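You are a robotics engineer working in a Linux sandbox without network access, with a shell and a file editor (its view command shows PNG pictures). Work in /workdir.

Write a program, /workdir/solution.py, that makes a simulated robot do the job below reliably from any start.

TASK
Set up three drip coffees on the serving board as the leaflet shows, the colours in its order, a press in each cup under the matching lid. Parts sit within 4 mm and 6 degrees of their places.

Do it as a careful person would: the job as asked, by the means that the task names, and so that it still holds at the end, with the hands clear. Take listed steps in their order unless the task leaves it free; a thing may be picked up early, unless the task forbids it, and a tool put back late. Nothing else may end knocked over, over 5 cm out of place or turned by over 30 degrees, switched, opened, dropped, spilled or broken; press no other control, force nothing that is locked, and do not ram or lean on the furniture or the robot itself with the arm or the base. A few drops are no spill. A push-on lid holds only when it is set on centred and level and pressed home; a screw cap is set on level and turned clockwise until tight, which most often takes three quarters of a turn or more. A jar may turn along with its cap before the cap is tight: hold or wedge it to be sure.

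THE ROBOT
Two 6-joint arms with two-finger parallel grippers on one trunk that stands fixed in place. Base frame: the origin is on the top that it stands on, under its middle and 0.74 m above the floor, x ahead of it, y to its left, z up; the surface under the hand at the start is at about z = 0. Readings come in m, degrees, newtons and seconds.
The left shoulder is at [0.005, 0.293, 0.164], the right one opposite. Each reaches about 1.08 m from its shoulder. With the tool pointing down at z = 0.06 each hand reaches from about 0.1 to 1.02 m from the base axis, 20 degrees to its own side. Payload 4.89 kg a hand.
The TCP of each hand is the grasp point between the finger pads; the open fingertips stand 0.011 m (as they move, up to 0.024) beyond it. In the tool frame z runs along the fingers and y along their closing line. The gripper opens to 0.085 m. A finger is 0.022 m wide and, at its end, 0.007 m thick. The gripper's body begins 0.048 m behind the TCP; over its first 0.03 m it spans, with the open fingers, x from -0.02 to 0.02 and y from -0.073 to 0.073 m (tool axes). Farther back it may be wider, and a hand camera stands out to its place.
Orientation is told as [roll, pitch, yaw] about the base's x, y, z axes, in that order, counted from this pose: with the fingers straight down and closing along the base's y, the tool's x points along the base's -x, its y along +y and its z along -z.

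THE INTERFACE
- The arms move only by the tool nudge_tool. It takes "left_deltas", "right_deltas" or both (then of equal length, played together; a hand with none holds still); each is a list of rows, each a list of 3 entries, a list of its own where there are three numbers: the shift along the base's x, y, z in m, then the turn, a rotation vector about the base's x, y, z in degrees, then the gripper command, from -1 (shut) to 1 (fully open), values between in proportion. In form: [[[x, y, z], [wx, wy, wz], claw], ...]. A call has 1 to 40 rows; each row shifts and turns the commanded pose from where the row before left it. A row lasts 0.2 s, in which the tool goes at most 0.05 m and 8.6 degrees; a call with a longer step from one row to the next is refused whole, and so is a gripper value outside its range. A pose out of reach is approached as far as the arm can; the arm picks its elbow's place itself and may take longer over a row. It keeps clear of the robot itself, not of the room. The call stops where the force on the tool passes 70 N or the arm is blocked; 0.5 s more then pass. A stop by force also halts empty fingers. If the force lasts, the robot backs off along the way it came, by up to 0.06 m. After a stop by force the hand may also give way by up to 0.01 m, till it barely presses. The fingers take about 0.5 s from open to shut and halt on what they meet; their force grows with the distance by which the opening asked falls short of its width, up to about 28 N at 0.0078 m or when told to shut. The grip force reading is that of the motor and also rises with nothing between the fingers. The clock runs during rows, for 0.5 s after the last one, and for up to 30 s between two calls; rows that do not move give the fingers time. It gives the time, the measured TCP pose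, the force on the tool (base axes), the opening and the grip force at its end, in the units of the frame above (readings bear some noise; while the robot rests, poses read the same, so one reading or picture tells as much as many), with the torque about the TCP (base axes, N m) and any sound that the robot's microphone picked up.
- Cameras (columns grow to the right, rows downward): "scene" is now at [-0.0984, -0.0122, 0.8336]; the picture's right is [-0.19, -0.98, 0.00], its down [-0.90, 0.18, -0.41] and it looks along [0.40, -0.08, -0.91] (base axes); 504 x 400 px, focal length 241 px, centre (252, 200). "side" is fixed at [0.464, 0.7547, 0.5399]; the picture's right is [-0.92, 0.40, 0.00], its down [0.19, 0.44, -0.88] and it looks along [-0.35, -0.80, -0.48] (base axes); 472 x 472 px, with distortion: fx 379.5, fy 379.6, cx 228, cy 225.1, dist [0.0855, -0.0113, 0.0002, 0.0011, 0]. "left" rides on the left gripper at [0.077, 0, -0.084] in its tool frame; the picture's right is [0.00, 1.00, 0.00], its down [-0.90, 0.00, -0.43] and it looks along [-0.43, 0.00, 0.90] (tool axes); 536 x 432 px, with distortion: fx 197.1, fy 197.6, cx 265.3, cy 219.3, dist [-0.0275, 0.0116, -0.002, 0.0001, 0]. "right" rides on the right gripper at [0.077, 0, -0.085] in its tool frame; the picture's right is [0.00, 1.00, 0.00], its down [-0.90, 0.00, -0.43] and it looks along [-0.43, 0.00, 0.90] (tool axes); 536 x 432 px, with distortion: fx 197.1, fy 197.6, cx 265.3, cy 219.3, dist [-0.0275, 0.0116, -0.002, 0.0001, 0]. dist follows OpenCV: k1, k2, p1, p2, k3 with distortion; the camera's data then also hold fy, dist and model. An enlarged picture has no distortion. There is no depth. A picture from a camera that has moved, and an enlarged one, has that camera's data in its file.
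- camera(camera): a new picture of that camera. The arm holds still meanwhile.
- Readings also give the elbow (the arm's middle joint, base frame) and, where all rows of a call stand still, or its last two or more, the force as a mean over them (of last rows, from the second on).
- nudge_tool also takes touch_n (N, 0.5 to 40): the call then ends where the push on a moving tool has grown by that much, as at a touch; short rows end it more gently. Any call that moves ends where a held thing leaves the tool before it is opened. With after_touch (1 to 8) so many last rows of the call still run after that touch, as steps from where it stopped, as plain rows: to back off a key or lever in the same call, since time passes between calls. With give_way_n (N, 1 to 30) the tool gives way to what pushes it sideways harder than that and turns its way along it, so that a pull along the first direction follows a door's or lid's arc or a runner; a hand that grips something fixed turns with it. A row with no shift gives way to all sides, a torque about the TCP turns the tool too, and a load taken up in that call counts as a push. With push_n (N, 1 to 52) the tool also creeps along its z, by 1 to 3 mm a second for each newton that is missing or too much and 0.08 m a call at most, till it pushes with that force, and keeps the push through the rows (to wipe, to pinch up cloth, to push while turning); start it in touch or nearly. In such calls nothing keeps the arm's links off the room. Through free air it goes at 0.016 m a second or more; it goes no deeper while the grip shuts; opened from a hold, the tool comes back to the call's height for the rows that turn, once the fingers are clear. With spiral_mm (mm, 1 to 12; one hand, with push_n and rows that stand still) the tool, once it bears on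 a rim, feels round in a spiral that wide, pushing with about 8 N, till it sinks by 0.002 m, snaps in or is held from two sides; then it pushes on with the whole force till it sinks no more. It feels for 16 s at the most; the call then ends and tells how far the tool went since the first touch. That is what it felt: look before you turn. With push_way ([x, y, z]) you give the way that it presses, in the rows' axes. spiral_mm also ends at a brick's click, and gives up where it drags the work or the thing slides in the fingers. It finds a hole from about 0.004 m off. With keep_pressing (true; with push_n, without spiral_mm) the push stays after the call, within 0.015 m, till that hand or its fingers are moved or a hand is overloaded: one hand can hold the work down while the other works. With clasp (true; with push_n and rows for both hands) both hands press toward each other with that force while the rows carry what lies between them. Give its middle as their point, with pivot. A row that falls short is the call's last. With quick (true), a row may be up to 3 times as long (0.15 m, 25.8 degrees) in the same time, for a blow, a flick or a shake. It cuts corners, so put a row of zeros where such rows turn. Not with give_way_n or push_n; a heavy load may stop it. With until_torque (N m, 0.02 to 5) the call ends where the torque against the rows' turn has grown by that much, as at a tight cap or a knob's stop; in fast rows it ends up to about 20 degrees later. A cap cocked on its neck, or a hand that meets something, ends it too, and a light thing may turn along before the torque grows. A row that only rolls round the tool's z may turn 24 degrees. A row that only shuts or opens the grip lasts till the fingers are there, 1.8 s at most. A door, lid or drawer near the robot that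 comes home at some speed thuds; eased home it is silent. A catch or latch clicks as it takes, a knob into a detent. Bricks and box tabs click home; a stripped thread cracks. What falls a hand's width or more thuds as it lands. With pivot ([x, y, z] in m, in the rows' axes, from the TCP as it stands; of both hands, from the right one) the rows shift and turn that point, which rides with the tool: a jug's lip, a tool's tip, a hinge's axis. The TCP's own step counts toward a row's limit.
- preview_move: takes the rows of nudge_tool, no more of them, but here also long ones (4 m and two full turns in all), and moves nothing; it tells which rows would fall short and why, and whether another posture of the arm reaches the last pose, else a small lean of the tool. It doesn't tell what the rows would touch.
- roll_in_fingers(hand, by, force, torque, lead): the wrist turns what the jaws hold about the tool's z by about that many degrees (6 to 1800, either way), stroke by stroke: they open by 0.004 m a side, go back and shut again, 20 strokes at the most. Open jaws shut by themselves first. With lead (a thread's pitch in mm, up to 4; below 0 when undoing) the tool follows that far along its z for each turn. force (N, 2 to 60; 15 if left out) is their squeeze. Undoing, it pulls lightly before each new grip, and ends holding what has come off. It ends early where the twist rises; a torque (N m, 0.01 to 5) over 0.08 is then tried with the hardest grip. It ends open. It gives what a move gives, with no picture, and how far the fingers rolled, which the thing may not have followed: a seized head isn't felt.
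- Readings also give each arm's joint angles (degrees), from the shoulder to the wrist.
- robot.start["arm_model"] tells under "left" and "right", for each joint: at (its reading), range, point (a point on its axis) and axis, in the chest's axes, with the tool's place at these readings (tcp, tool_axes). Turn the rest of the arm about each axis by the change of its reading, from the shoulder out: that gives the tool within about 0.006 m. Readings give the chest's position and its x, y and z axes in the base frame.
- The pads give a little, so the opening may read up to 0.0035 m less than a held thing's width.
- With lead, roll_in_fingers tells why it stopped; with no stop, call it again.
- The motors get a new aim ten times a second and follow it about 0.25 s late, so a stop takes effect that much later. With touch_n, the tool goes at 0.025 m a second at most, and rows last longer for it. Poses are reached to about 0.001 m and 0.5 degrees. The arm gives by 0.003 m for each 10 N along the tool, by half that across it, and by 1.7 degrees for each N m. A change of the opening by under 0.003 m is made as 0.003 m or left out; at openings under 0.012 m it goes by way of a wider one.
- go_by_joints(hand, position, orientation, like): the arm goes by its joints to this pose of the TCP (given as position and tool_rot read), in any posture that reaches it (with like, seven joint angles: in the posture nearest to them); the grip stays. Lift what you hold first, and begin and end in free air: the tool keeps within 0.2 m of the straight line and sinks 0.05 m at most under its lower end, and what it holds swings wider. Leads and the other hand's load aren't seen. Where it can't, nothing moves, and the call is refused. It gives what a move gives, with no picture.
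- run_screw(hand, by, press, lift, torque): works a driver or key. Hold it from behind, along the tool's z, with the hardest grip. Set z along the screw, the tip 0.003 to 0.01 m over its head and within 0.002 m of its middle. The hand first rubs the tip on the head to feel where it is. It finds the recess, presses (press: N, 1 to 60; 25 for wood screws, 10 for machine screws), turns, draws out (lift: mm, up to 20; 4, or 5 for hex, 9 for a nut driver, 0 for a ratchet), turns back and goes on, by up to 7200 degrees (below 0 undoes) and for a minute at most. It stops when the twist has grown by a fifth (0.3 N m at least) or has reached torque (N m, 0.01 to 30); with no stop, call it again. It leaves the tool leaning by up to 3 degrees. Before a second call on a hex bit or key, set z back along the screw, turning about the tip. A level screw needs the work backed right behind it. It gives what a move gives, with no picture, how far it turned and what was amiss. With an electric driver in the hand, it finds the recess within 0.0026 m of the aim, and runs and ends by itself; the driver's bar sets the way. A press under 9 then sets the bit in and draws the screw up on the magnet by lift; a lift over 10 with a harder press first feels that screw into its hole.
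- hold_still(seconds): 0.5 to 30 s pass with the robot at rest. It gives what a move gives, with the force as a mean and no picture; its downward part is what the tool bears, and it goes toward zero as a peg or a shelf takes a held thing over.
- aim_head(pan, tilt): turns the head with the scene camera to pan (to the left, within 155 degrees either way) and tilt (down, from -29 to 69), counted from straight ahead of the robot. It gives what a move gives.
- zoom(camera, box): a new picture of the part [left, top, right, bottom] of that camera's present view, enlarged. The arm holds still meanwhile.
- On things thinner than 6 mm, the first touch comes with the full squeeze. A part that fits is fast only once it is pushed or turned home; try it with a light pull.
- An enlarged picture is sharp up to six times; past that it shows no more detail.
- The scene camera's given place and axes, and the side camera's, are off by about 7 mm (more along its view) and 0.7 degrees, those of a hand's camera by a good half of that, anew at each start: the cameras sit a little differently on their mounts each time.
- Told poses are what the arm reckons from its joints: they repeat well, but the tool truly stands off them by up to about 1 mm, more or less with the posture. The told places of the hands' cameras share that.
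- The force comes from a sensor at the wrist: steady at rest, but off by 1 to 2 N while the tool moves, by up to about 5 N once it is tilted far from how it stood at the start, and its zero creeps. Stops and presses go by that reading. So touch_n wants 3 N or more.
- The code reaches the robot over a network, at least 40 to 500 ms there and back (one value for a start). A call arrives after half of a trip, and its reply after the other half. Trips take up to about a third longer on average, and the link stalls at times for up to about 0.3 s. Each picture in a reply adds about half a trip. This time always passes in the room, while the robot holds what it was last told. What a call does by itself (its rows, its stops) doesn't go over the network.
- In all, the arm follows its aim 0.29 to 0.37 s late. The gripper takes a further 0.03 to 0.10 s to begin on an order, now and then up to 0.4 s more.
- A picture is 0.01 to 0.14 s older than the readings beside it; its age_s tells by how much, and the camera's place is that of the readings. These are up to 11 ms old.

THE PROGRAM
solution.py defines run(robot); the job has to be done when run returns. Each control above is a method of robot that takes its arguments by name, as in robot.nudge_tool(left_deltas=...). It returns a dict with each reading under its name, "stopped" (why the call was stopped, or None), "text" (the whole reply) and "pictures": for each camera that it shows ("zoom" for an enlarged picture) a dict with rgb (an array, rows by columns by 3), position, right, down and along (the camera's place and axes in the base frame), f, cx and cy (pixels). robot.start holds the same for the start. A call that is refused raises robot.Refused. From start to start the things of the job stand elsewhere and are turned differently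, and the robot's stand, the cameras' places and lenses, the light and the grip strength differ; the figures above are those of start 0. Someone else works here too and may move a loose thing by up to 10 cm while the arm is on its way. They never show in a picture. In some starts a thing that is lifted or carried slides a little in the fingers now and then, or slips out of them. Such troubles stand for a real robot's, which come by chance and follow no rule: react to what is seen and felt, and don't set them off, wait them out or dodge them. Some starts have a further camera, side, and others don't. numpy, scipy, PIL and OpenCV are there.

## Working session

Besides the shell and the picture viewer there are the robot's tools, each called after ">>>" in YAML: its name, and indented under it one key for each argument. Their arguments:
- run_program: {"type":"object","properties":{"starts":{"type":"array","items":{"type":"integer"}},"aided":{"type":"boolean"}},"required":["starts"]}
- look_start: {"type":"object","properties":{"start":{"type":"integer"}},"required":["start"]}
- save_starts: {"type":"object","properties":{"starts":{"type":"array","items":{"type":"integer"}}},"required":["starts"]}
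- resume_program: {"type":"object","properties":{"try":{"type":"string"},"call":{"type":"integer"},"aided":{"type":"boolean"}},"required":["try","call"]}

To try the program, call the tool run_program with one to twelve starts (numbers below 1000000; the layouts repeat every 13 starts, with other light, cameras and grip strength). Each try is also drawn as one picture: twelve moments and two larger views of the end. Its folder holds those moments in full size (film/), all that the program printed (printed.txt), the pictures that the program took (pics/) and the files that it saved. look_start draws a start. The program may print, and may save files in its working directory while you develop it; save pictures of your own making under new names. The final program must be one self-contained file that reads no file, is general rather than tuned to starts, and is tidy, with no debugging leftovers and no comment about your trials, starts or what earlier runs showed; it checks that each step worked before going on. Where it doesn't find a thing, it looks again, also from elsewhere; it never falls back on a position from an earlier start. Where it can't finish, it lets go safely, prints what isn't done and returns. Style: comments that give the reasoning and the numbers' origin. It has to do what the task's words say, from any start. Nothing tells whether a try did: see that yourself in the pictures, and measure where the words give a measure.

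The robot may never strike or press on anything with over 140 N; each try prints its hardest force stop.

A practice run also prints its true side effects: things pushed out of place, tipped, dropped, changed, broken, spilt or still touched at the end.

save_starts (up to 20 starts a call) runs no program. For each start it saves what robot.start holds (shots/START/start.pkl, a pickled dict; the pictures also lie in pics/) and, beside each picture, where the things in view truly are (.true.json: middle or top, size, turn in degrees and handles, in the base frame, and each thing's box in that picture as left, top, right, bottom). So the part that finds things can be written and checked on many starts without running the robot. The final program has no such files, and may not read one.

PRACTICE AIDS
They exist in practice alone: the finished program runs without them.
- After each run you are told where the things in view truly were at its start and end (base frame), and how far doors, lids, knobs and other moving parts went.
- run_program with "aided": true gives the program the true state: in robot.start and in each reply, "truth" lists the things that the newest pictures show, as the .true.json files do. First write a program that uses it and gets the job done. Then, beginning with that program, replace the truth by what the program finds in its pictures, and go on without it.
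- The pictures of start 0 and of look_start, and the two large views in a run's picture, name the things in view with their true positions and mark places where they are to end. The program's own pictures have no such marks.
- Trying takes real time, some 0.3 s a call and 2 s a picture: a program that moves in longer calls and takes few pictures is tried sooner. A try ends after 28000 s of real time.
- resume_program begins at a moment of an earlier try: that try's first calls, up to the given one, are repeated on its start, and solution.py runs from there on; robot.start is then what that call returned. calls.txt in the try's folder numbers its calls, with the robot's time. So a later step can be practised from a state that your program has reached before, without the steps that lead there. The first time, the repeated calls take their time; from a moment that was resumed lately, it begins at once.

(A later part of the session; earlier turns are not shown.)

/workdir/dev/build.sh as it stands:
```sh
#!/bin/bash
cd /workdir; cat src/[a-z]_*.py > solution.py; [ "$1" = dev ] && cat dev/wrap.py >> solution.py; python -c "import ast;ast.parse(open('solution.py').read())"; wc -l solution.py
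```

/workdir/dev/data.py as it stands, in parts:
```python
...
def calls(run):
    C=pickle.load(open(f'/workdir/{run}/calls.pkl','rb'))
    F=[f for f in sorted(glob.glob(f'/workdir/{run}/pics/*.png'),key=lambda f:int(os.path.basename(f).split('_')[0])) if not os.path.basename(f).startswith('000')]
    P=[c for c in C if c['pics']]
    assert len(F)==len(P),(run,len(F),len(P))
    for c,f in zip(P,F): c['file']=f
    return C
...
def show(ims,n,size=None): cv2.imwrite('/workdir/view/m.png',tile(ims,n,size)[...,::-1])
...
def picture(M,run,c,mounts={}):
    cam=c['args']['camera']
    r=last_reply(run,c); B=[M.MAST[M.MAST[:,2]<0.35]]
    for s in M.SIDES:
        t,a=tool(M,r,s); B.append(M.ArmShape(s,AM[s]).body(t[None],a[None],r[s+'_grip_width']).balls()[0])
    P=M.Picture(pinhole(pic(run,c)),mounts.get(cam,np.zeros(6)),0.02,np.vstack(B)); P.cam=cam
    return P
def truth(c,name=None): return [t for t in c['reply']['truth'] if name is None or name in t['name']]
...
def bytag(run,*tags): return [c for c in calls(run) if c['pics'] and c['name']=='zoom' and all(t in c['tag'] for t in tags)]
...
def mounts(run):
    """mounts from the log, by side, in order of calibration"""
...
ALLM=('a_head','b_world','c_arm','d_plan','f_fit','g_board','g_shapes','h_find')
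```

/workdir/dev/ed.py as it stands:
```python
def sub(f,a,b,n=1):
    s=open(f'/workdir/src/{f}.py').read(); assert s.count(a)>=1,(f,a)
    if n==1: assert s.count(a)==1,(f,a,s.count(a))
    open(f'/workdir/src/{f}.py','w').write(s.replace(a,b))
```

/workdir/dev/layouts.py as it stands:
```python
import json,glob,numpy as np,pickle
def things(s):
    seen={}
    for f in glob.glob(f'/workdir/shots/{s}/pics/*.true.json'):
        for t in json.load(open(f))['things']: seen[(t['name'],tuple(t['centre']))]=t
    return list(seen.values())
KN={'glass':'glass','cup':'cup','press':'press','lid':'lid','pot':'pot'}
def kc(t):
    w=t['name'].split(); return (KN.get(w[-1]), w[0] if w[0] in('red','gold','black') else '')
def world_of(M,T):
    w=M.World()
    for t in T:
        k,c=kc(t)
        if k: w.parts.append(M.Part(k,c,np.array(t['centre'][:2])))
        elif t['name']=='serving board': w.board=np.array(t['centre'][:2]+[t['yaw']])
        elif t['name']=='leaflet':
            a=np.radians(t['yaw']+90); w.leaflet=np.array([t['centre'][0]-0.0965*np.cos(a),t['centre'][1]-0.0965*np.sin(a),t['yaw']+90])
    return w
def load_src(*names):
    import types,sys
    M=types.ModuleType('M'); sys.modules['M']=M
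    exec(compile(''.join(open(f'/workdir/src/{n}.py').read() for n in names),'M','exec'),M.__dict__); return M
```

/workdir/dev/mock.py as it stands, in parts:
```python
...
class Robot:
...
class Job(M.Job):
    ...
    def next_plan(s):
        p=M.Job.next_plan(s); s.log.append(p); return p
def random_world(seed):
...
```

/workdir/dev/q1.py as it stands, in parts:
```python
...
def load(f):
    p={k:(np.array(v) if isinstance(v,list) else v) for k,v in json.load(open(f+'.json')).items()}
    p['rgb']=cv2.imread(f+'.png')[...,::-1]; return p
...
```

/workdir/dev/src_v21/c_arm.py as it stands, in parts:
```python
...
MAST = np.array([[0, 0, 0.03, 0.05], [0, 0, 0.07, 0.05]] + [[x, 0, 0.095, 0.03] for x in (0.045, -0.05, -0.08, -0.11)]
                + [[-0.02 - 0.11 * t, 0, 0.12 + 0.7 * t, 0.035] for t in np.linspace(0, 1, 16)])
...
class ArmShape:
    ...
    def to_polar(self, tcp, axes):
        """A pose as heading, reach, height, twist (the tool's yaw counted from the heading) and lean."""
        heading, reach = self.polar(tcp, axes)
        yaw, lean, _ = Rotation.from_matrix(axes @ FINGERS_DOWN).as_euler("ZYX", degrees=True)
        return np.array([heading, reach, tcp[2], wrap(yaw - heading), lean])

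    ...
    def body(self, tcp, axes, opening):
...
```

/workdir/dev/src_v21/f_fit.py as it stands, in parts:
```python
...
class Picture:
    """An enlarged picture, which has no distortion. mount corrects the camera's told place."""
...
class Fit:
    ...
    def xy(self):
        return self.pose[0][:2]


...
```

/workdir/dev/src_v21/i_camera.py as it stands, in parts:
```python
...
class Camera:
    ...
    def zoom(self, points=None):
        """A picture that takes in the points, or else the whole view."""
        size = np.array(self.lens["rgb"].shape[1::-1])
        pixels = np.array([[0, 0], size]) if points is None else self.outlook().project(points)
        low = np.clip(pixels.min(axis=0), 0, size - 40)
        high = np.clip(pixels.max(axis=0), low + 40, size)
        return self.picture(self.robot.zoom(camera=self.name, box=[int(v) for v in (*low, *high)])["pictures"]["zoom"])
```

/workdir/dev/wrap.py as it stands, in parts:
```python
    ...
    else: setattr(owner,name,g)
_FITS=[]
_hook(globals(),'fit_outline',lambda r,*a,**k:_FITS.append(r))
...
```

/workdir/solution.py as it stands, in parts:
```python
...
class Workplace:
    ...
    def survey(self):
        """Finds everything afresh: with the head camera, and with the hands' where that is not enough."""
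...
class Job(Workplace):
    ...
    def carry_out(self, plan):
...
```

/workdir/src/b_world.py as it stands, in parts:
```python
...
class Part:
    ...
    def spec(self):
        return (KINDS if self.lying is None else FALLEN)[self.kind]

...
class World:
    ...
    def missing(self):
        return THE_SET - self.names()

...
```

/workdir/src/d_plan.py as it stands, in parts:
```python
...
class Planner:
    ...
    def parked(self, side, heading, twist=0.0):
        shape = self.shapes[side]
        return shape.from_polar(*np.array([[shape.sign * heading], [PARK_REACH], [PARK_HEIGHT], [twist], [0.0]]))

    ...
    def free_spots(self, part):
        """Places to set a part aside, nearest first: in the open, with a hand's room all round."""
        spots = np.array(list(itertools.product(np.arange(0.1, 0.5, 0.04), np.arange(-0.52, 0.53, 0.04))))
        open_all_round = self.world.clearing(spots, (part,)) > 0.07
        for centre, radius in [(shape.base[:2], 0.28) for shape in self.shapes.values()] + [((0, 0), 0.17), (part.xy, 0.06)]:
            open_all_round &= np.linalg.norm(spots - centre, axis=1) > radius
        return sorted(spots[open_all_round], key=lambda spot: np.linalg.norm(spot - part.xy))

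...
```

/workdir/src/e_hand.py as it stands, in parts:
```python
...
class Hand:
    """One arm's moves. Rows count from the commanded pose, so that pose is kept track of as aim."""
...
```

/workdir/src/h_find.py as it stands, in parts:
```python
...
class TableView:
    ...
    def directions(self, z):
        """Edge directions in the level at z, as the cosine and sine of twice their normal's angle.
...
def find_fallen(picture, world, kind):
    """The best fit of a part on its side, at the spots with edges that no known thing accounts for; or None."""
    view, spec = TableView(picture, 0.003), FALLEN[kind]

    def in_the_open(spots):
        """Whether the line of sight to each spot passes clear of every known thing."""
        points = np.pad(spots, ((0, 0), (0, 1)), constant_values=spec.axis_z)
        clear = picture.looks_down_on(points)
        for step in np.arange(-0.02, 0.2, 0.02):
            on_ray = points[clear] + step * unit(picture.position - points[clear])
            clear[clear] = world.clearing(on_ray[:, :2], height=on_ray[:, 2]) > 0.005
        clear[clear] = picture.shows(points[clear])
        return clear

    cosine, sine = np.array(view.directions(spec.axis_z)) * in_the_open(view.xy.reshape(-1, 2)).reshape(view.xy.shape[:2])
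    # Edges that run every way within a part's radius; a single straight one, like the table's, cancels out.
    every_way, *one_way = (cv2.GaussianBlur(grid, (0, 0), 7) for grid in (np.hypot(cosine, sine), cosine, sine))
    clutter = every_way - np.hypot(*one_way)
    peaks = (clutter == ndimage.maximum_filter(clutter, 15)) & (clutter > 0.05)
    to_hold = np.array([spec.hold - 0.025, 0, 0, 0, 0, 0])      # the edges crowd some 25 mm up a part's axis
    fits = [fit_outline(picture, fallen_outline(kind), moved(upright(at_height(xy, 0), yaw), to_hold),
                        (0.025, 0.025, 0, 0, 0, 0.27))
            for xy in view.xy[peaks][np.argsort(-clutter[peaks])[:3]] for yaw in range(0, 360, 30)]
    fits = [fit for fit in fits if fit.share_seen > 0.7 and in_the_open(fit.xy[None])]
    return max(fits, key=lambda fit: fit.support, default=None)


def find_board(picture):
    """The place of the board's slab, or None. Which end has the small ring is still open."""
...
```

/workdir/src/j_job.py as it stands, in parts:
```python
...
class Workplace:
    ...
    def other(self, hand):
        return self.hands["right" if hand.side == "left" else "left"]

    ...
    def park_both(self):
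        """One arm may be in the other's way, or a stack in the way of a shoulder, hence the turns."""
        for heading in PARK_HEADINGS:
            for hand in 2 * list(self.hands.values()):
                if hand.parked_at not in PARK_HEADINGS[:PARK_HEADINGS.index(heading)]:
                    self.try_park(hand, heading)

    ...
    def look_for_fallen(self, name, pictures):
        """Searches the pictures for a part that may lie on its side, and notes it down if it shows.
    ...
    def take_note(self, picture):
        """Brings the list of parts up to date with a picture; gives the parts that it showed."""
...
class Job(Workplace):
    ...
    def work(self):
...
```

View /workdir/view/m.png

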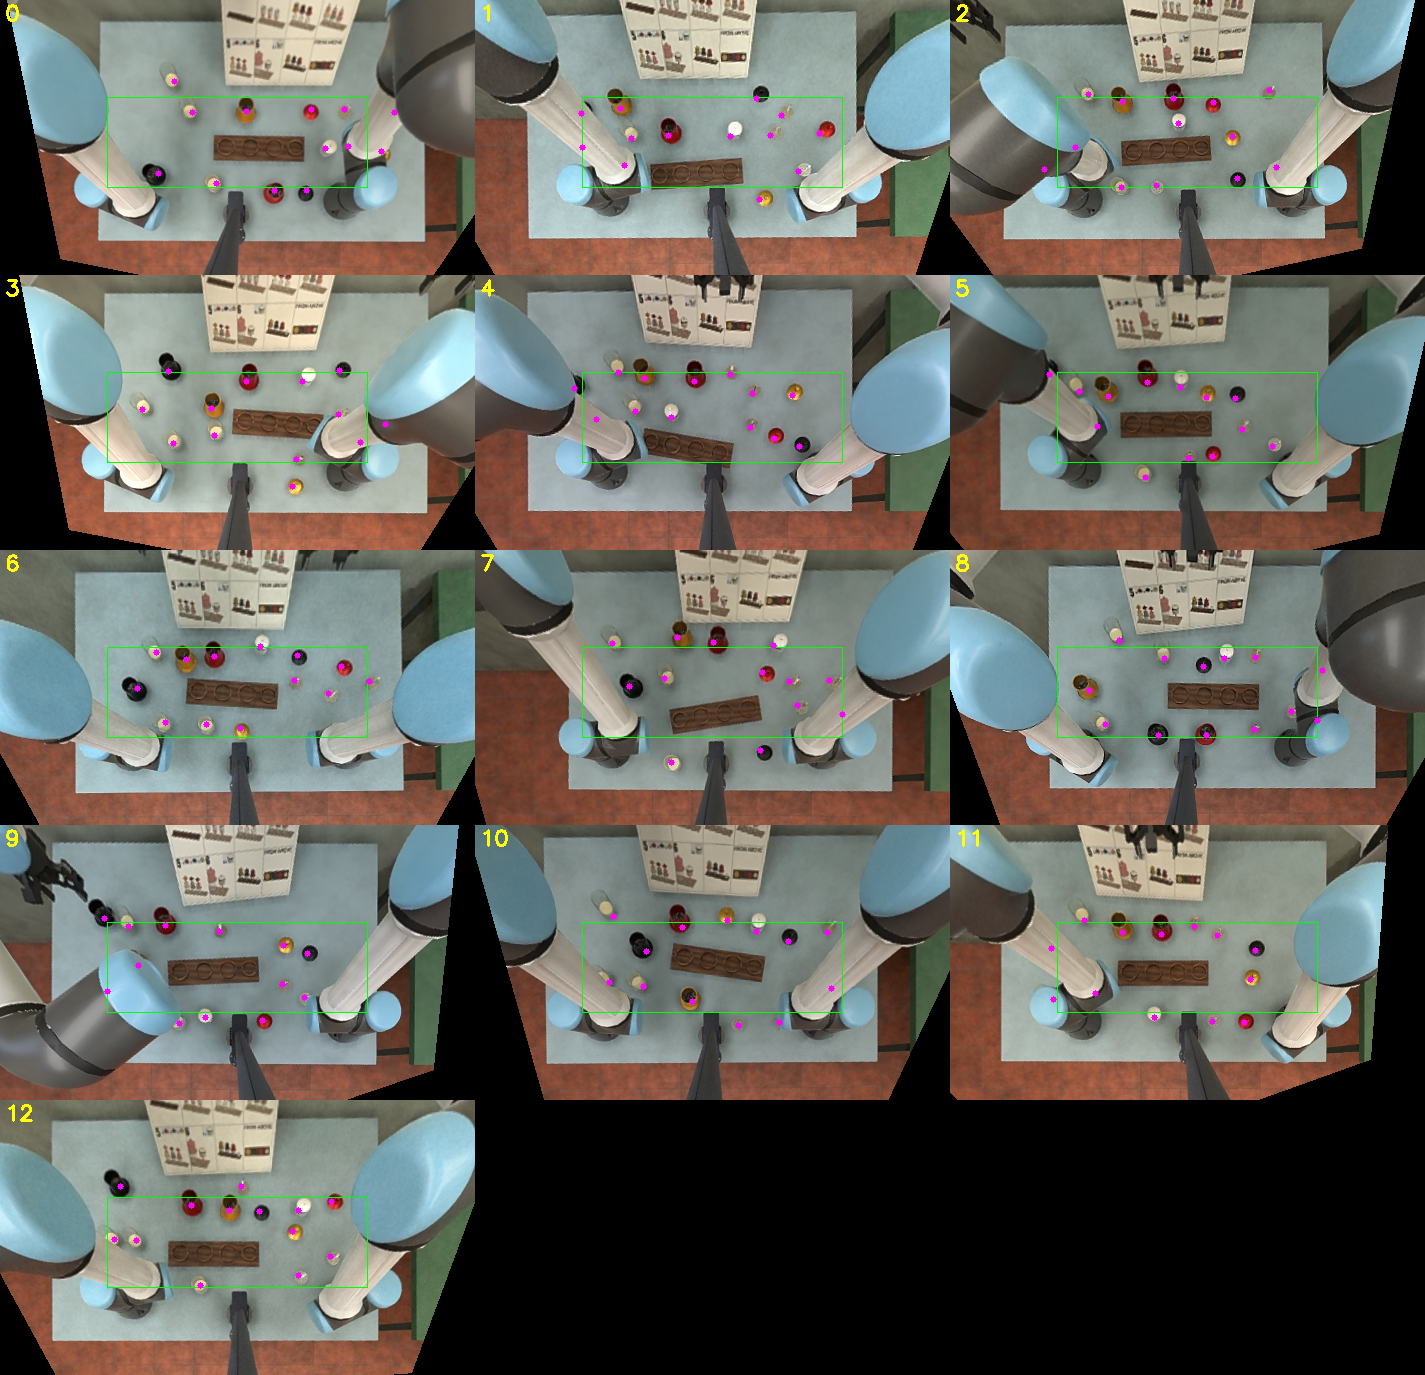

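```bash
cd /workdir && cat > dev/t_cut.py <<'E'
import sys,time,resource; sys.path.insert(0,'/workdir/dev')
from data import *
from layouts import things,world_of
resource.setrlimit(resource.RLIMIT_AS,(2500<<20,2500<<20))
M=load_src(*ALLM)
F=sorted(glob.glob('/workdir/runs/025_start3/pics/*zoom.png'),key=lambda f:int(os.path.basename(f).split('_')[0]))[-38:]
W=world_of(M,things(3)); W.parts=[p for p in W.parts if np.linalg.norm(p.xy-[0.111,-0.236])>0.01]
for f in F:
    d=json.load(open(f[:-3]+'json')); d['rgb']=cv2.imread(f)[...,::-1].copy()
    P=M.Picture(d,np.zeros(6),0.02,np.array([[9,9,9,0.01]])); t=time.time()
    r=M.find_fallen(P,W,'press'); print(os.path.basename(f),d['rgb'].shape,round(time.time()-t,1),r and (round(r.support,2),r.xy.round(3)),resource.getrusage(0).ru_maxrss>>10,flush=True)
E
export OMP_NUM_THREADS=1 OPENBLAS_NUM_THREADS=1; python dev/t_cut.py; cat runs/025_start3/printed.txt; free -m
```

```text
414_zoom.png (434, 536, 3) 0.9 (np.float64(0.58), array([0.481, 0.38 ])) 115
415_zoom.png (434, 536, 3) 0.9 (np.float64(0.38), array([0.471, 0.367])) 120
416_zoom.png (434, 536, 3) 0.9 (np.float64(0.39), array([0.455, 0.363])) 121
421_zoom.png (434, 536, 3) 0.9 (np.float64(0.31), array([ 0.083, -0.768])) 121
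422_zoom.png (434, 536, 3) 0.9 (np.float64(0.28), array([ 0.484, -0.79 ])) 121
423_zoom.png (434, 536, 3) 0.8 (np.float64(0.24), array([ 0.481, -0.443])) 125
430_zoom.png (434, 536, 3) 0.8 (np.float64(0.35), array([ 0.125, -0.223])) 125
432_zoom.png (434, 536, 3) 0.4 (np.float64(0.18), array([ 0.107, -0.269])) 125
448_zoom.png (400, 504, 3) 1.0 (np.float64(0.64), array([0.458, 0.359])) 135
449_zoom.png (400, 504, 3) 0.9 (np.float64(0.34), array([ 0.217, -0.629])) 135
450_zoom.png (400, 504, 3) 0.8 (np.float64(0.44), array([0.32 , 0.244])) 135
451_zoom.png (400, 504, 3) 0.9 (np.float64(0.58), array([0.316, 0.247])) 135
452_zoom.png (400, 504, 3) 0.8 (np.float64(0.4), array([ 0.359, -0.771])) 135
453_zoom.png (400, 504, 3) 0.8 (np.float64(0.58), array([0.316, 0.246])) 135
454_zoom.png (400, 504, 3) 0.9 (np.float64(0.57), array([0.505, 0.387])) 135
457_zoom.png (434, 536, 3) 1.0 (np.float64(0.53), array([0.481, 0.379])) 135
458_zoom.png (434, 536, 3) 0.9 (np.float64(0.44), array([0.481, 0.376])) 135
459_zoom.png (434, 536, 3) 1.0 (np.float64(0.52), array([0.48 , 0.379])) 135
464_zoom.png (434, 536, 3) 0.9 (np.float64(0.31), array([ 0.084, -0.768])) 135
465_zoom.png (434, 536, 3) 0.9 (np.float64(0.28), array([ 0.49 , -0.791])) 135
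466_zoom.png (434, 536, 3) 0.9 (np.float64(0.25), array([ 0.456, -0.375])) 135
471_zoom.png (434, 536, 3) 0.8 (np.float64(0.27), array([-0.006,  0.692])) 135
472_zoom.png (434, 536, 3) 0.9 (np.float64(0.32), array([0.388, 0.606])) 135
475_zoom.png (434, 536, 3) 0.9 (np.float64(0.4), array([ 0.284, -0.367])) 135
476_zoom.png (434, 536, 3) 0.9 (np.float64(0.51), array([0.419, 0.166])) 135
477_zoom.png (434, 536, 3) 0.9 (np.float64(0.52), array([0.418, 0.167])) 135
478_zoom.png (434, 536, 3) 0.8 (np.float64(0.39), array([ 0.284, -0.367])) 135
479_zoom.png (434, 536, 3) 0.9 (np.float64(0.5), array([0.418, 0.167])) 135
480_zoom.png (434, 536, 3) 0.9 (np.float64(0.53), array([0.418, 0.167])) 135
484_zoom.png (434, 536, 3) 0.8 (np.float64(0.34), array([ 0.167, -0.458])) 135
485_zoom.png (434, 536, 3) 0.9 (np.float64(0.58), array([-0.093, -0.051])) 135
486_zoom.png (434, 536, 3) 0.8 (np.float64(0.5), array([0.312, 0.264])) 135
487_zoom.png (434, 536, 3) 0.8 (np.float64(0.61), array([0.315, 0.262])) 135
492_zoom.png (434, 536, 3) 0.8 (np.float64(0.25), array([ 0.103, -0.749])) 135
493_zoom.png (434, 536, 3) 0.7 (np.float64(0.33), array([ 0.377, -0.778])) 135
496_zoom.png (434, 536, 3) 0.8 (np.float64(0.27), array([ 0.193, -0.524])) 135
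497_zoom.png (434, 536, 3) 0.8 (np.float64(0.61), array([0.312, 0.241])) 135
498_zoom.png (434, 536, 3) 0.7 (np.float64(0.56), array([0.313, 0.241])) 135
glass tries 0 moves 1 missing {}
cup the left hand was stopped: stopped in row 6 (left hand): the held thing left the tool; the commanded pose is now the measured one
cup tries 1 moves 1 missing {}
               total        used        free      shared  buff/cache   available
Mem:            3984         379        3454          13         381        3605
Swap:              0           0           0
```

```bash
cd /workdir && for r in 025_start3 024_start3 025_start10; do ls -l --time-style=full-iso runs/$r | awk '{print $7,$9}'; ls -l --time-style=full-iso runs/$r/pics | sort -k7 | sed -n '2p;$p' | awk '{print $7,$9}'; done; cat > dev/t_cut2.py <<'E'
import sys,time,resource; sys.path.insert(0,'/workdir/dev')
from mock import *
st=pickle.load(open('/workdir/shots/3/start.pkl','rb')); rb=Robot(st); j=rb.job=Job(rb); j.log=[]; j.park_both()
w=world_of(M,things(3)); j.world.parts,j.world.board,j.world.leaflet=w.parts,w.board,w.leaflet; j.order=['gold','black','red']
def near(xy): return min(w.parts,key=lambda p:np.linalg.norm(p.xy-xy))
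near([.176,.257]).xy=np.array([.418,.168]); near([.463,.275]).xy=np.array([.474,.386]); p=near([.111,-.236]); p.xy=np.array([0.313,0.241])
for az in (175,-5,90,-90):
    p.lying=az; t=time.time()
    try: q=j.next_plan(); print(az,q.part.name,q.side,q.take_lean,q.goal.xy)
    except M.Setback as e: print(az,e)
    print(round(time.time()-t,1),resource.getrusage(0).ru_maxrss>>10,flush=True)
E
export OMP_NUM_THREADS=1 OPENBLAS_NUM_THREADS=1; timeout 500 python dev/t_cut2.py
```

```text
 
00:00:00.000000000 calls.txt
23:26:16.592371543 film
00:00:00.000000000 film.png
23:20:35.472357155 pics
23:17:59.251017351 printed.txt
23:06:37.417359186 solution.py
00:00:00.000000000 000_left.json
00:00:00.000000000 498_zoom.png
 
00:00:00.000000000 calls.txt
21:46:49.740119871 film
00:00:00.000000000 film.png
21:45:53.457019528 pics
21:44:05.644112950 printed.txt
21:32:51.142349733 solution.py
00:00:00.000000000 000_left.json
00:00:00.000000000 313_zoom.png
 
23:30:09.456381365 calls.pkl
00:00:00.000000000 calls.txt
23:30:36.736382515 film
00:00:00.000000000 film.png
23:30:09.461389308 log.txt
23:30:09.435078139 pics
23:30:09.461389308 printed.txt
23:06:37.047925602 solution.py
00:00:00.000000000 000_left.json
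00:00:00.000000000 599_zoom.png
175 press right -32.0 [0.26 0.2 ]
1.7 139
-5 press right -16.0 [0.26 0.2 ]
0.9 139
90 press left -1.0 [0.26 0.2 ]
0.6 139
-90 press left -16.0 [0.26 0.2 ]
0.7 139
```

```bash
cd /workdir && sed -n '384,400p' runs/025_start3/calls.txt | tr '\n' ';'; dev/build.sh dev && cat >> solution.py <<'E'

def _run(robot):
    import faulthandler
    faulthandler.dump_traceback_later(45,repeat=True,file=open('stacks.txt','w'))
    job=Job(robot)
    for owner,name in ((Workplace,'look_for_fallen'),(Planner,'best_plan')):
        def timed(fn):
            def g(*a,**k):
                t=_tm.time(); c=_tm.process_time(); r=fn(*a,**k); print(fn.__name__,round(_tm.time()-t,1),round(_tm.process_time()-c,1),[(p.name,p.xy,p.lying) for p in job.world.parts if p.lying is not None],flush=True); return r
            return g
        setattr(owner,name,timed(getattr(owner,name)))
    job.survey()
    print([(p.name,p.xy.round(3).tolist()) for p in job.world.parts],job.world.board,job.world.leaflet,flush=True)
    job.carry_out(job.next_plan())
    job.park_both(); job.head.zoom()
E
```

```text
384 630.9 s nudge_tool;385 631.0 s preview_move;386 631.2 s preview_move;387 640.0 s nudge_tool;388 640.0 s zoom;389 642.4 s nudge_tool;390 642.5 s zoom;391 643.8 s nudge_tool;392 644.9 s nudge_tool;393 646.6 s nudge_tool;394 647.8 s nudge_tool;395 649.8 s nudge_tool;396 650.1 s preview_move;397 655.0 s nudge_tool;398 657.2 s nudge_tool;399 659.5 s nudge_tool;400 660.9 s nudge_tool;1882 solution.py
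```

```bash
cd /workdir && sed -n '400,412p' runs/025_start3/calls.txt | tr '\n' ';'
```

```text
400 660.9 s nudge_tool;401 663.1 s nudge_tool;402 663.2 s preview_move;403 668.8 s nudge_tool;404 670.0 s aim_head;405 670.2 s camera;406 670.4 s zoom;407 671.5 s zoom;408 672.0 s zoom;409 672.8 s zoom;410 673.3 s zoom;411 673.9 s zoom;412 674.8 s zoom;
```

>>> resume_program:
  try: "025_start3"
  call: 401
  aided: true

```text
start 3: the program crashed; ended at 663 s after 0 calls; force stops 0; side effects: none; picture: runs/026_start3/film.png
truly, at the start (base frame, m): serving board middle [0.252, -0.149, 0.01], turned -94.0 degrees; coffee glass middle [0.209, 0.093, 0.039], turned -89.0 degrees; gold phin cup middle [0.315, 0.103, 0.032], turned -75.0 degrees; phin press middle [0.291, -0.406, 0.023], turned 91.0 degrees; gold phin lid middle [0.004, -0.221, 0.019], turned -110.0 degrees; coffee glass middle [0.176, 0.257, 0.039], turned 91.0 degrees; black phin cup middle [0.463, 0.275, 0.032], turned 96.0 degrees; phin press middle [0.111, -0.236, 0.023], turned -40.0 degrees; black phin lid middle [0.466, -0.408, 0.019], turned -22.0 degrees; coffee glass middle [0.311, 0.379, 0.039], turned -173.0 degrees; red phin cup middle [0.423, -0.034, 0.032], turned 23.0 degrees; phin press middle [0.179, -0.492, 0.023], turned 160.0 degrees; red phin lid middle [0.254, -0.593, 0.019], turned -15.0 degrees; sugar pot middle [0.426, -0.26, 0.031], turned 56.0 degrees; leaflet middle [0.64, -0.088, 0.133], turned -89.0 degrees
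truly, at the end (base frame, m): serving board middle [0.252, -0.149, 0.01], turned -94.0 degrees; coffee glass middle [0.209, 0.093, 0.039], turned -89.0 degrees; gold phin cup middle [0.315, 0.103, 0.032], turned -75.0 degrees; phin press middle [0.291, -0.406, 0.023], turned 91.0 degrees; gold phin lid middle [0.004, -0.221, 0.019], turned -110.0 degrees; coffee glass middle [0.418, 0.168, 0.039], turned 24.0 degrees; black phin cup middle [0.474, 0.386, 0.032], turned 6.0 degrees; phin press middle [0.305, 0.242, 0.015], turned -47.0 degrees; black phin lid middle [0.466, -0.408, 0.019], turned -22.0 degrees; coffee glass middle [0.311, 0.379, 0.039], turned -173.0 degrees; red phin cup middle [0.423, -0.034, 0.032], turned 23.0 degrees; phin press middle [0.179, -0.492, 0.023], turned 160.0 degrees; red phin lid middle [0.254, -0.593, 0.019], turned -15.0 degrees; sugar pot middle [0.426, -0.26, 0.031], turned 56.0 degrees
Traceback (most recent call last):
  File "solution.py", line 1876, in run
    try: _run(r)
         ~~~~^^^
  File "solution.py", line 1887, in _run
    job=Job(robot)
  File "solution.py", line 1591, in __init__
    super().__init__(robot)
    ~~~~~~~~~~~~~~~~^^^^^^^
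  File "solution.py", line 1359, in __init__
    self.cameras = {side: Camera(robot, side, self.robot_balls, hand) for side, hand in self.hands.items()}
                          ~~~~~~^^^^^^^^^^^^^^^^^^^^^^^^^^^^^^^^^^^^^
  File "solution.py", line 1303, in __init__
    self.lens = robot.start["pictures"][name]
                ~~~~~~~~~~~~~~~~~~~~~~~^^^^^^
KeyError: 'left'

During handling of the above exception, another exception occurred:

Traceback (most recent call last):
  File "solution.py", line 1880, in run
    print('real',round(_tm.time()-r.calls[0]['real']))
                                  ~~~~~~~^^^
IndexError: list index out of range
```

```bash
cd /workdir && python - <<'E'
s=open('solution.py').read()
s=s.replace("""    job=Job(robot)
    for owner,name in""","""    robot.start=dict(robot.start,pictures={c:robot.camera(camera=c)['pictures'][c] for c in ('left','right','scene')})
    job=Job(robot)
    for owner,name in""")
open('solution.py','w').write(s)
E
tail -16 solution.py | head -8
```

```text
def _run(robot):
    import faulthandler
    faulthandler.dump_traceback_later(45,repeat=True,file=open('stacks.txt','w'))
    robot.start=dict(robot.start,pictures={c:robot.camera(camera=c)['pictures'][c] for c in ('left','right','scene')})
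    job=Job(robot)
    for owner,name in ((Workplace,'look_for_fallen'),(Planner,'best_plan')):
        def timed(fn):
```

>>> resume_program:
  try: "025_start3"
  call: 401
  aided: true

```text
start 3: the program ran to its end; ended at 855 s after 118 calls; force stops 0; side effects: none; picture: runs/027_start3/film.png
truly, at the start (base frame, m): serving board middle [0.252, -0.149, 0.01], turned -94.0 degrees; coffee glass middle [0.209, 0.093, 0.039], turned -89.0 degrees; gold phin cup middle [0.315, 0.103, 0.032], turned -75.0 degrees; phin press middle [0.291, -0.406, 0.023], turned 91.0 degrees; gold phin lid middle [0.004, -0.221, 0.019], turned -110.0 degrees; coffee glass middle [0.176, 0.257, 0.039], turned 91.0 degrees; black phin cup middle [0.463, 0.275, 0.032], turned 96.0 degrees; phin press middle [0.111, -0.236, 0.023], turned -40.0 degrees; black phin lid middle [0.466, -0.408, 0.019], turned -22.0 degrees; coffee glass middle [0.311, 0.379, 0.039], turned -173.0 degrees; red phin cup middle [0.423, -0.034, 0.032], turned 23.0 degrees; phin press middle [0.179, -0.492, 0.023], turned 160.0 degrees; red phin lid middle [0.254, -0.593, 0.019], turned -15.0 degrees; sugar pot middle [0.426, -0.26, 0.031], turned 56.0 degrees; leaflet middle [0.64, -0.088, 0.133], turned -89.0 degrees
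truly, at the end (base frame, m): serving board middle [0.252, -0.149, 0.01], turned -94.0 degrees; coffee glass middle [0.209, 0.093, 0.039], turned -89.0 degrees; gold phin cup middle [0.315, 0.103, 0.032], turned -75.0 degrees; phin press middle [0.291, -0.406, 0.023], turned 91.0 degrees; gold phin lid middle [0.004, -0.221, 0.019], turned -110.0 degrees; coffee glass middle [0.418, 0.168, 0.039], turned 24.0 degrees; black phin cup middle [0.474, 0.386, 0.032], turned 6.0 degrees; phin press middle [0.355, 0.265, 0.023], turned 154.0 degrees; black phin lid middle [0.466, -0.408, 0.019], turned -22.0 degrees; coffee glass middle [0.311, 0.379, 0.039], turned -173.0 degrees; red phin cup middle [0.423, -0.034, 0.032], turned 23.0 degrees; phin press middle [0.179, -0.492, 0.023], turned 160.0 degrees; red phin lid middle [0.254, -0.593, 0.019], turned -15.0 degrees; sugar pot middle [0.426, -0.26, 0.031], turned 56.0 degrees
g 6.8 6.8 [('press', array([0.3144, 0.2534]), np.float64(-121.21979146271703))]
[('gold lid', [0.011, -0.227]), ('press', [0.291, -0.417]), ('gold cup', [0.324, 0.1]), ('glass', [0.209, 0.079]), ('glass', [0.319, 0.375]), ('pot', [0.439, -0.266]), ('black lid', [0.466, -0.418]), ('red cup', [0.436, -0.038]), ('glass', [0.429, 0.166]), ('black cup', [0.469, 0.364]), ('press', [0.178, -0.503]), ('red lid', [0.254, -0.606]), ('press', [0.314, 0.253])] [  0.2518  -0.1506 266.8138] [ 0.5473 -0.0998  1.1944]
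best_plan 0.7 0.7 [('press', array([0.3144, 0.2534]), np.float64(-121.21979146271703))]
real 192
```

```bash
cd /workdir && cat > dev/t_cut3.py <<'E'
import sys,time,resource,faulthandler; sys.path.insert(0,'/workdir/dev')
from mock import *
faulthandler.dump_traceback_later(150,exit=True)
st=pickle.load(open('/workdir/shots/3/start.pkl','rb')); rb=Robot(st); j=rb.job=Job(rb); j.log=[]; j.park_both()
w=world_of(M,things(3)); j.world.board,j.world.leaflet=np.array([0.2518,-0.1506,266.8]),np.array([0.5473,-0.0998,1.19]); j.order=['gold','black','red']
mo=mounts('runs/027_start3') if False else {}
L=[l for l in open('/workdir/runs/027_start3/log.txt') if 'mount' in l]
ms=[(np.array([float(x) for x in m[1].split(',')]),float(m[2])) for m in (re.search(r'array\(\[(.*?)\]\).*float64\((.*?)\)',l) for l in L)]
mo={'left':max(ms[:2],key=lambda m:m[1])[0],'right':max(ms[2:],key=lambda m:m[1])[0]}
F=sorted(glob.glob('/workdir/runs/025_start3/pics/*zoom.png'),key=lambda f:int(os.path.basename(f).split('_')[0]))
F=[f for f in F if int(os.path.basename(f).split('_')[0])>=447]; Ps=[]
def balls(side,h): return j.planner.shapes[side].body(*j.planner.parked(side,h),0.085).balls()[0]
for f in F:
    d=json.load(open(f[:-3]+'json')); d['rgb']=cv2.imread(f)[...,::-1].copy()
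    cam,post='scene',{}
    if d['position'][2]<0.7:
        cam,h=min(M.SEARCH_POSTS,key=lambda sh:np.linalg.norm((lambda t,a:t[0]+a[0]@M.CAMERA_IN_TOOL)(*j.planner.parked(*sh))-d['position'])); post={cam:h}
    B=np.vstack([M.MAST[M.MAST[:,2]<0.35]]+[balls(s,post.get(s,120.)) for s in M.SIDES])
    P=M.Picture(d,mo.get(cam,np.zeros(6)),0.02 if cam=='scene' else 0.006,B)
    if f is F[0]: print('board',M.find_board(P)); continue
    j.take_note(P); Ps.append(P)
print(j.world.missing(),[(p.name,p.xy.round(3).tolist()) for p in j.world.parts])
for n in j.world.missing().elements():
    t=time.time(); j.look_for_fallen(n,Ps); print(time.time()-t,[(p.name,p.xy,p.lying) for p in j.world.parts if p.lying is not None],flush=True)
t=time.time(); q=j.next_plan(); print(time.time()-t,q.part.name,q.side,q.take_lean,q.goal.xy,q.park)
j.carry_out(q); print(time.time()-t)
E
export OMP_NUM_THREADS=1 OPENBLAS_NUM_THREADS=1; timeout 500 python dev/t_cut3.py
```

```text
board [ 0.253 -0.156 86.   ]
Counter({'press': 1}) [('press', [0.292, -0.408]), ('gold lid', [0.006, -0.229]), ('gold cup', [0.313, 0.102]), ('glass', [0.207, 0.09]), ('glass', [0.308, 0.376]), ('pot', [0.426, -0.261]), ('black lid', [0.467, -0.409]), ('red cup', [0.423, -0.034]), ('glass', [0.418, 0.168]), ('black cup', [0.474, 0.386]), ('press', [0.18, -0.495]), ('red lid', [0.256, -0.595])]
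2.9738762378692627 [('press', array([0.316, 0.247]), np.float64(-121.30863341151752))]
0.6331980228424072 press left -32.0 [0.38 0.28] 120.0
1.1071083545684814
```

```bash
cd /workdir && export OMP_NUM_THREADS=1 OPENBLAS_NUM_THREADS=1; cat >> dev/t_cut3.py <<'E'
print('peak MB',resource.getrusage(0).ru_maxrss>>10)
j.world.parts=[p for p in j.world.parts if p.name!='press' or p.xy[1]<0]; t=time.time()
print([(round(f.support,2),f.xy.round(3).tolist()) for f in (M.find_fallen(P,j.world,'press') for P in Ps) if f and f.support>0.4],time.time()-t)
print('peak MB',resource.getrusage(0).ru_maxrss>>10)
E
python dev/t_cut3.py | tail -3
python - <<'E'
import sys; sys.path.insert(0,'/workdir/dev')
from ed import sub
sub('h_find','''    cosine, sine = np.array(view.directions(spec.axis_z)) * in_the_open(view.xy.reshape(-1, 2)).reshape(view.xy.shape[:2])
''','''    coarse = view.xy[1::3, 1::3]      # fine enough for this, at a ninth of the time and memory
    is_open = in_the_open(coarse.reshape(-1, 2)).reshape(coarse.shape[:2]).astype(np.uint8)
    cosine, sine = np.array(view.directions(spec.axis_z)) * cv2.resize(is_open, view.xy.shape[1::-1])
''')
sub('d_plan','''        """Places to set a part aside, nearest first: in the open, with a hand's room all round."""
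        spots = np.array(list(itertools.product(np.arange(0.1, 0.5, 0.04), np.arange(-0.52, 0.53, 0.04))))''',
'''        """Places to set a part aside, nearest first: in the open, with a hand's room all round.

        The table's side edges can be as near as 0.55 m to the robot's middle; these stay 7 cm inside that.
        """
        spots = np.array(list(itertools.product(np.arange(0.1, 0.5, 0.04), np.arange(-0.48, 0.49, 0.04))))''')
E
python dev/t_cut3.py | tail -3
```

```text
peak MB 340
[(np.float64(0.47), [0.315, 0.246]), (np.float64(0.58), [0.316, 0.247]), (np.float64(0.58), [0.316, 0.246]), (np.float64(0.49), [0.315, 0.246]), (np.float64(0.51), [0.315, 0.26]), (np.float64(0.64), [0.315, 0.26]), (np.float64(0.51), [0.315, 0.26]), (np.float64(0.45), [0.241, 0.043]), (np.float64(0.5), [0.315, 0.258]), (np.float64(0.42), [0.314, 0.258]), (np.float64(0.44), [0.319, 0.255]), (np.float64(0.49), [0.319, 0.255]), (np.float64(0.58), [0.314, 0.258]), (np.float64(0.48), [0.31, 0.26]), (np.float64(0.46), [0.319, 0.256]), (np.float64(0.63), [0.311, 0.255]), (np.float64(0.6), [0.311, 0.255])] 24.634487628936768
peak MB 367
peak MB 246
[(np.float64(0.47), [0.315, 0.246]), (np.float64(0.58), [0.316, 0.247]), (np.float64(0.58), [0.316, 0.246]), (np.float64(0.49), [0.315, 0.246]), (np.float64(0.51), [0.315, 0.26]), (np.float64(0.64), [0.315, 0.26]), (np.float64(0.51), [0.315, 0.26]), (np.float64(0.44), [0.241, 0.043]), (np.float64(0.46), [0.319, 0.255]), (np.float64(0.42), [0.314, 0.258]), (np.float64(0.4), [0.285, -0.356]), (np.float64(0.44), [0.319, 0.255]), (np.float64(0.49), [0.319, 0.255]), (np.float64(0.58), [0.314, 0.258]), (np.float64(0.48), [0.31, 0.26]), (np.float64(0.46), [0.319, 0.256]), (np.float64(0.63), [0.311, 0.255]), (np.float64(0.6), [0.311, 0.255])] 20.909552097320557
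peak MB 246
```

```bash
cd /workdir && sed -i 's/^_FITS=\[\]/import collections as _co; _FITS=_co.deque(maxlen=4)/' dev/wrap.py && export OMP_NUM_THREADS=1 OPENBLAS_NUM_THREADS=1 && grep -E "^\[(19|20|21|22)[0-9]\]" runs/025_start5/log.txt | cut -c1-220 | head -30; cat > dev/t_board.py <<'E'
import sys; sys.path.insert(0,'/workdir/dev')
from data import *
from multiprocessing import Pool
M=load_src(*ALLM)
def one(a):
    run,n=a; c=[c for c in calls(run) if c['n']==n][0]; P=picture(M,run,c); b=M.find_board(P)
    t=[t for t in truth(c) if 'board' in t['name']]
    return run,n,P.cam,b,(np.linalg.norm(b[:2]-t[0]['centre'][:2]) if t and b is not None else None),P.rgb
J=[]
for run in sorted(glob.glob('/workdir/runs/02[0345]_start*')):
    if os.path.exists(run+'/calls.pkl'):
        run=run[9:]; J+=[(run,c['n']) for c in bytag(run,'look_for_board_and_leaflet') if c['args']['box'][:2]==[0,0]]
with Pool(2) as p: R=p.map(one,J,4)
print(len(R),np.round(sorted(r[4] for r in R if r[4] is not None),3))
bad=[r for r in R if r[4] is None or r[4]>0.028]
for r in bad: print(r[:5])
show([r[5] for r in bad[:6]],3)
E
python dev/t_board.py
```

```text
[193]   note ['glass', 'press', 'press'] missing {'glass': 2, 'press': 1, 'pot': 1, 'red cup': 1, 'red lid': 1, 'gold cup': 1, 'gold lid': 1, 'black cup': 1, 'black lid': 1} extra {}
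[194]   note ['gold cup', 'glass', 'red lid', 'black lid', 'gold lid', 'press'] missing {'glass': 1, 'press': 1, 'pot': 1, 'red cup': 1, 'black cup': 1} extra {}
[195]   note ['gold cup', 'glass'] missing {'press': 1, 'pot': 1, 'red cup': 1, 'black cup': 1} extra {}
[196]   note ['black lid', 'glass', 'press'] missing {'press': 1, 'pot': 1, 'red cup': 1, 'black cup': 1} extra {}
[197]   note ['black lid', 'gold lid', 'press'] missing {'press': 1, 'pot': 1, 'red cup': 1, 'black cup': 1} extra {}
[198]   note ['gold cup', 'glass'] missing {'press': 1, 'pot': 1, 'red cup': 1, 'black cup': 1} extra {}
[201]   note [] missing {'press': 1, 'pot': 1, 'red cup': 1, 'black cup': 1} extra {}
[202]   note [] missing {'press': 1, 'pot': 1, 'red cup': 1, 'black cup': 1} extra {}
[206]   note ['press', 'black lid', 'gold lid', 'press', 'glass'] missing {'press': 1, 'pot': 1, 'red cup': 1, 'black cup': 1} extra {}
[207]   note ['pot', 'press', 'glass', 'press', 'black lid', 'red lid', 'gold lid', 'black lid', 'black lid'] missing {'red cup': 1, 'black cup': 1} extra {'black lid': 2}
[208]   note ['pot', 'glass', 'press', 'red lid', 'black lid'] missing {'red cup': 1, 'black cup': 1} extra {'black lid': 1}
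[209]   note ['press', 'press', 'gold lid', 'black lid', 'glass'] missing {'red cup': 1, 'black cup': 1} extra {'black lid': 1}
[210]   note ['pot', 'red cup', 'gold cup', 'gold lid', 'black lid', 'press', 'black lid'] missing {'black cup': 1} extra {'black lid': 1}
[211]   note ['gold cup', 'red cup', 'glass'] missing {'black cup': 1} extra {'black lid': 1}
[214]   note ['red lid', 'press', 'gold lid', 'black lid', 'press'] missing {'black cup': 1} extra {'black lid': 1}
[215]   note ['red cup', 'red lid', 'pot', 'black lid', 'gold lid', 'press', 'press'] missing {'black cup': 1} extra {}
[216]   note [] missing {'black cup': 1} extra {}
[217]   note ['red cup', 'red lid', 'pot', 'gold lid', 'black lid', 'press', 'press'] missing {'black cup': 1} extra {}
[217]   fallen black cup 18 [(array([0.2455, 0.1172]), -179, 'true-me [ 510.5 -753.2 -738. ] tilt 0')]
[225] mount 2 (array([ 0.0012, -0.0015, -0.0028,  0.003 ,  0.0005,  0.0001]), array([  0.1314,   0.2934, 144.4512]), np.float64(0.25409349146871274))
[225] mount 2 (array([ 0.0027, -0.004 ,  0.0232,  0.0287, -0.0054, -0.0014]), array([  0.1194,   0.3221, 317.6952]), np.float64(0.13752472857731335))
[225] SETBACK the board does not show clearly to the left hand
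73 [0.002 0.003 0.003 0.005 0.006 0.006 0.006 0.006 0.006 0.007 0.008 0.009
 0.009 0.009 0.009 0.01  0.01  0.01  0.011 0.011 0.011 0.011 0.011 0.011
 0.011 0.011 0.011 0.011 0.011 0.011 0.011 0.011 0.012 0.012 0.012 0.012
 0.012 0.012 0.012 0.012 0.012 0.012 0.013 0.013 0.013 0.013 0.013 0.013
 0.013 0.013 0.013 0.013 0.014 0.014 0.014 0.014 0.015 0.015 0.016 0.016
 0.016 0.016 0.016 0.016 0.016 0.016 0.016 0.017 0.017 0.017 0.017 0.017
 0.239]
('runs/025_start5', 192, 'scene', array([1.18e-01, 2.94e-01, 1.38e+02]), np.float64(0.23890793205751945))
```

View /workdir/view/m.png

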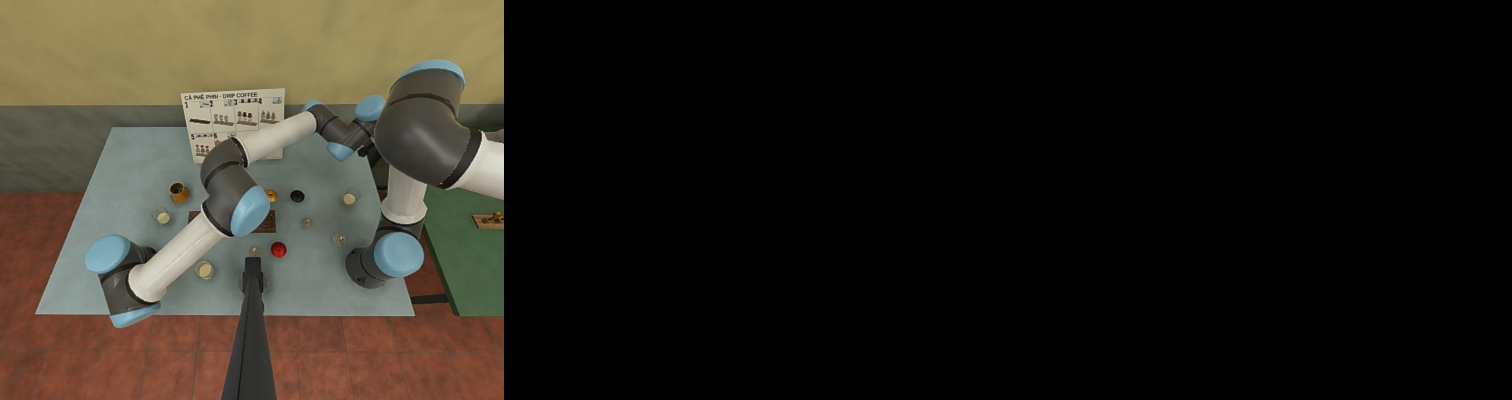

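```bash
cd /workdir && export OMP_NUM_THREADS=1 OPENBLAS_NUM_THREADS=1 && cat > dev/t_slip.py <<'E'
"""After a slip at points along each carry, can both arms get parked?"""
import sys; sys.path.insert(0,'/workdir/dev')
from mock import *
def one(seed):
    st=pickle.load(open(f'/workdir/shots/{seed%13}/start.pkl','rb')); rb=Robot(st); j=rb.job=Job(rb); j.log=[]; j.park_both()
    w=world_of(M,things(seed)) if seed<13 else random_world(seed)
    j.world.parts,j.world.board,j.world.leaflet=w.parts,w.board,w.leaflet; j.order=['gold','black','red']; snaps=[]
    fol=M.Hand.follow
    def follow(h,legs,step=M.ROW_SHIFT):
        if h.load is not None and len(legs)>2:
            T,A=np.vstack([l[0] for l in legs]),np.vstack([l[1] for l in legs])
            for k in (4,20,35,len(T)-1):
                o=j.other(h); snaps.append((h.side,T[k],A[k],o.aim,o.parked_at,h.load.name,copy.deepcopy([p for p in j.world.parts if p is not h.load])))
        fol(h,legs,step)
    M.Hand.follow=follow; j.work(); M.Hand.follow=fol; bad=[]
    for side,t,a,oaim,opark,name,parts in snaps:
        j.world.parts=parts; h=j.hands[side]; o=j.other(h); rb.r=dict(rb.r)
        for hand,(tcp,ax),pk in ((h,(t,a),None),(o,oaim,opark)):
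            rb.r[hand.side+'_position']=tcp; rb.r[hand.side+'_tool_rot']=R.from_matrix(ax@M.FINGERS_DOWN).as_euler('xyz',degrees=True)
            hand.aim=(tcp,ax); hand.parked_at=pk
        h.opening=0.046; rb.r[side+'_grip_width']=0.046; h.reply=o.reply=rb.r
        j.park_both()
        if h.parked_at is None: bad.append((name,side,t.round(2).tolist(),j.planner.shapes[side].to_polar(t,a).round(2).tolist()))
    return seed,len(snaps),bad
if __name__=='__main__':
    with Pool(2) as p:
        for r in p.imap(one,eval(sys.argv[1])): print(r,flush=True)
E
time python dev/t_slip.py "range(13)"
```

```text
(0, 52, [('black cup', 'left', [0.32, -0.15, 0.23], [-54.16, 0.75, 0.23, -5.84, 36.0])])
(1, 56, [('glass', 'left', [0.23, -0.14, 0.18], [-57.77, 0.7, 0.18, 7.77, 36.0])])
(2, 56, [('glass', 'right', [0.1, 0.26, 0.14], [75.25, 0.67, 0.14, -5.25, 0.0]), ('glass', 'right', [0.22, 0.2, 0.18], [63.54, 0.63, 0.18, -0.04, 0.0])])
(3, 56, [('black cup', 'right', [0.46, 0.28, 0.12], [50.29, 0.79, 0.12, -0.29, 0.0])])
(4, 52, [])
(5, 56, [])
(6, 52, [])
(7, 52, [])
(8, 56, [('glass', 'right', [0.15, 0.32, 0.14], [61.44, 0.67, 0.14, -101.44, 36.0])])
(9, 52, [('glass', 'right', [0.06, 0.23, 0.14], [78.53, 0.64, 0.14, -8.53, 0.0])])
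(10, 52, [])
(11, 52, [('glass', 'right', [0.18, 0.37, 0.14], [61.04, 0.77, 0.14, -81.04, 36.0]), ('glass', 'right', [0.15, 0.22, 0.18], [58.38, 0.67, 0.18, -59.13, 36.0])])
(12, 56, [])
real	3m5.416s
user	5m37.697s
sys	0m11.876s
```

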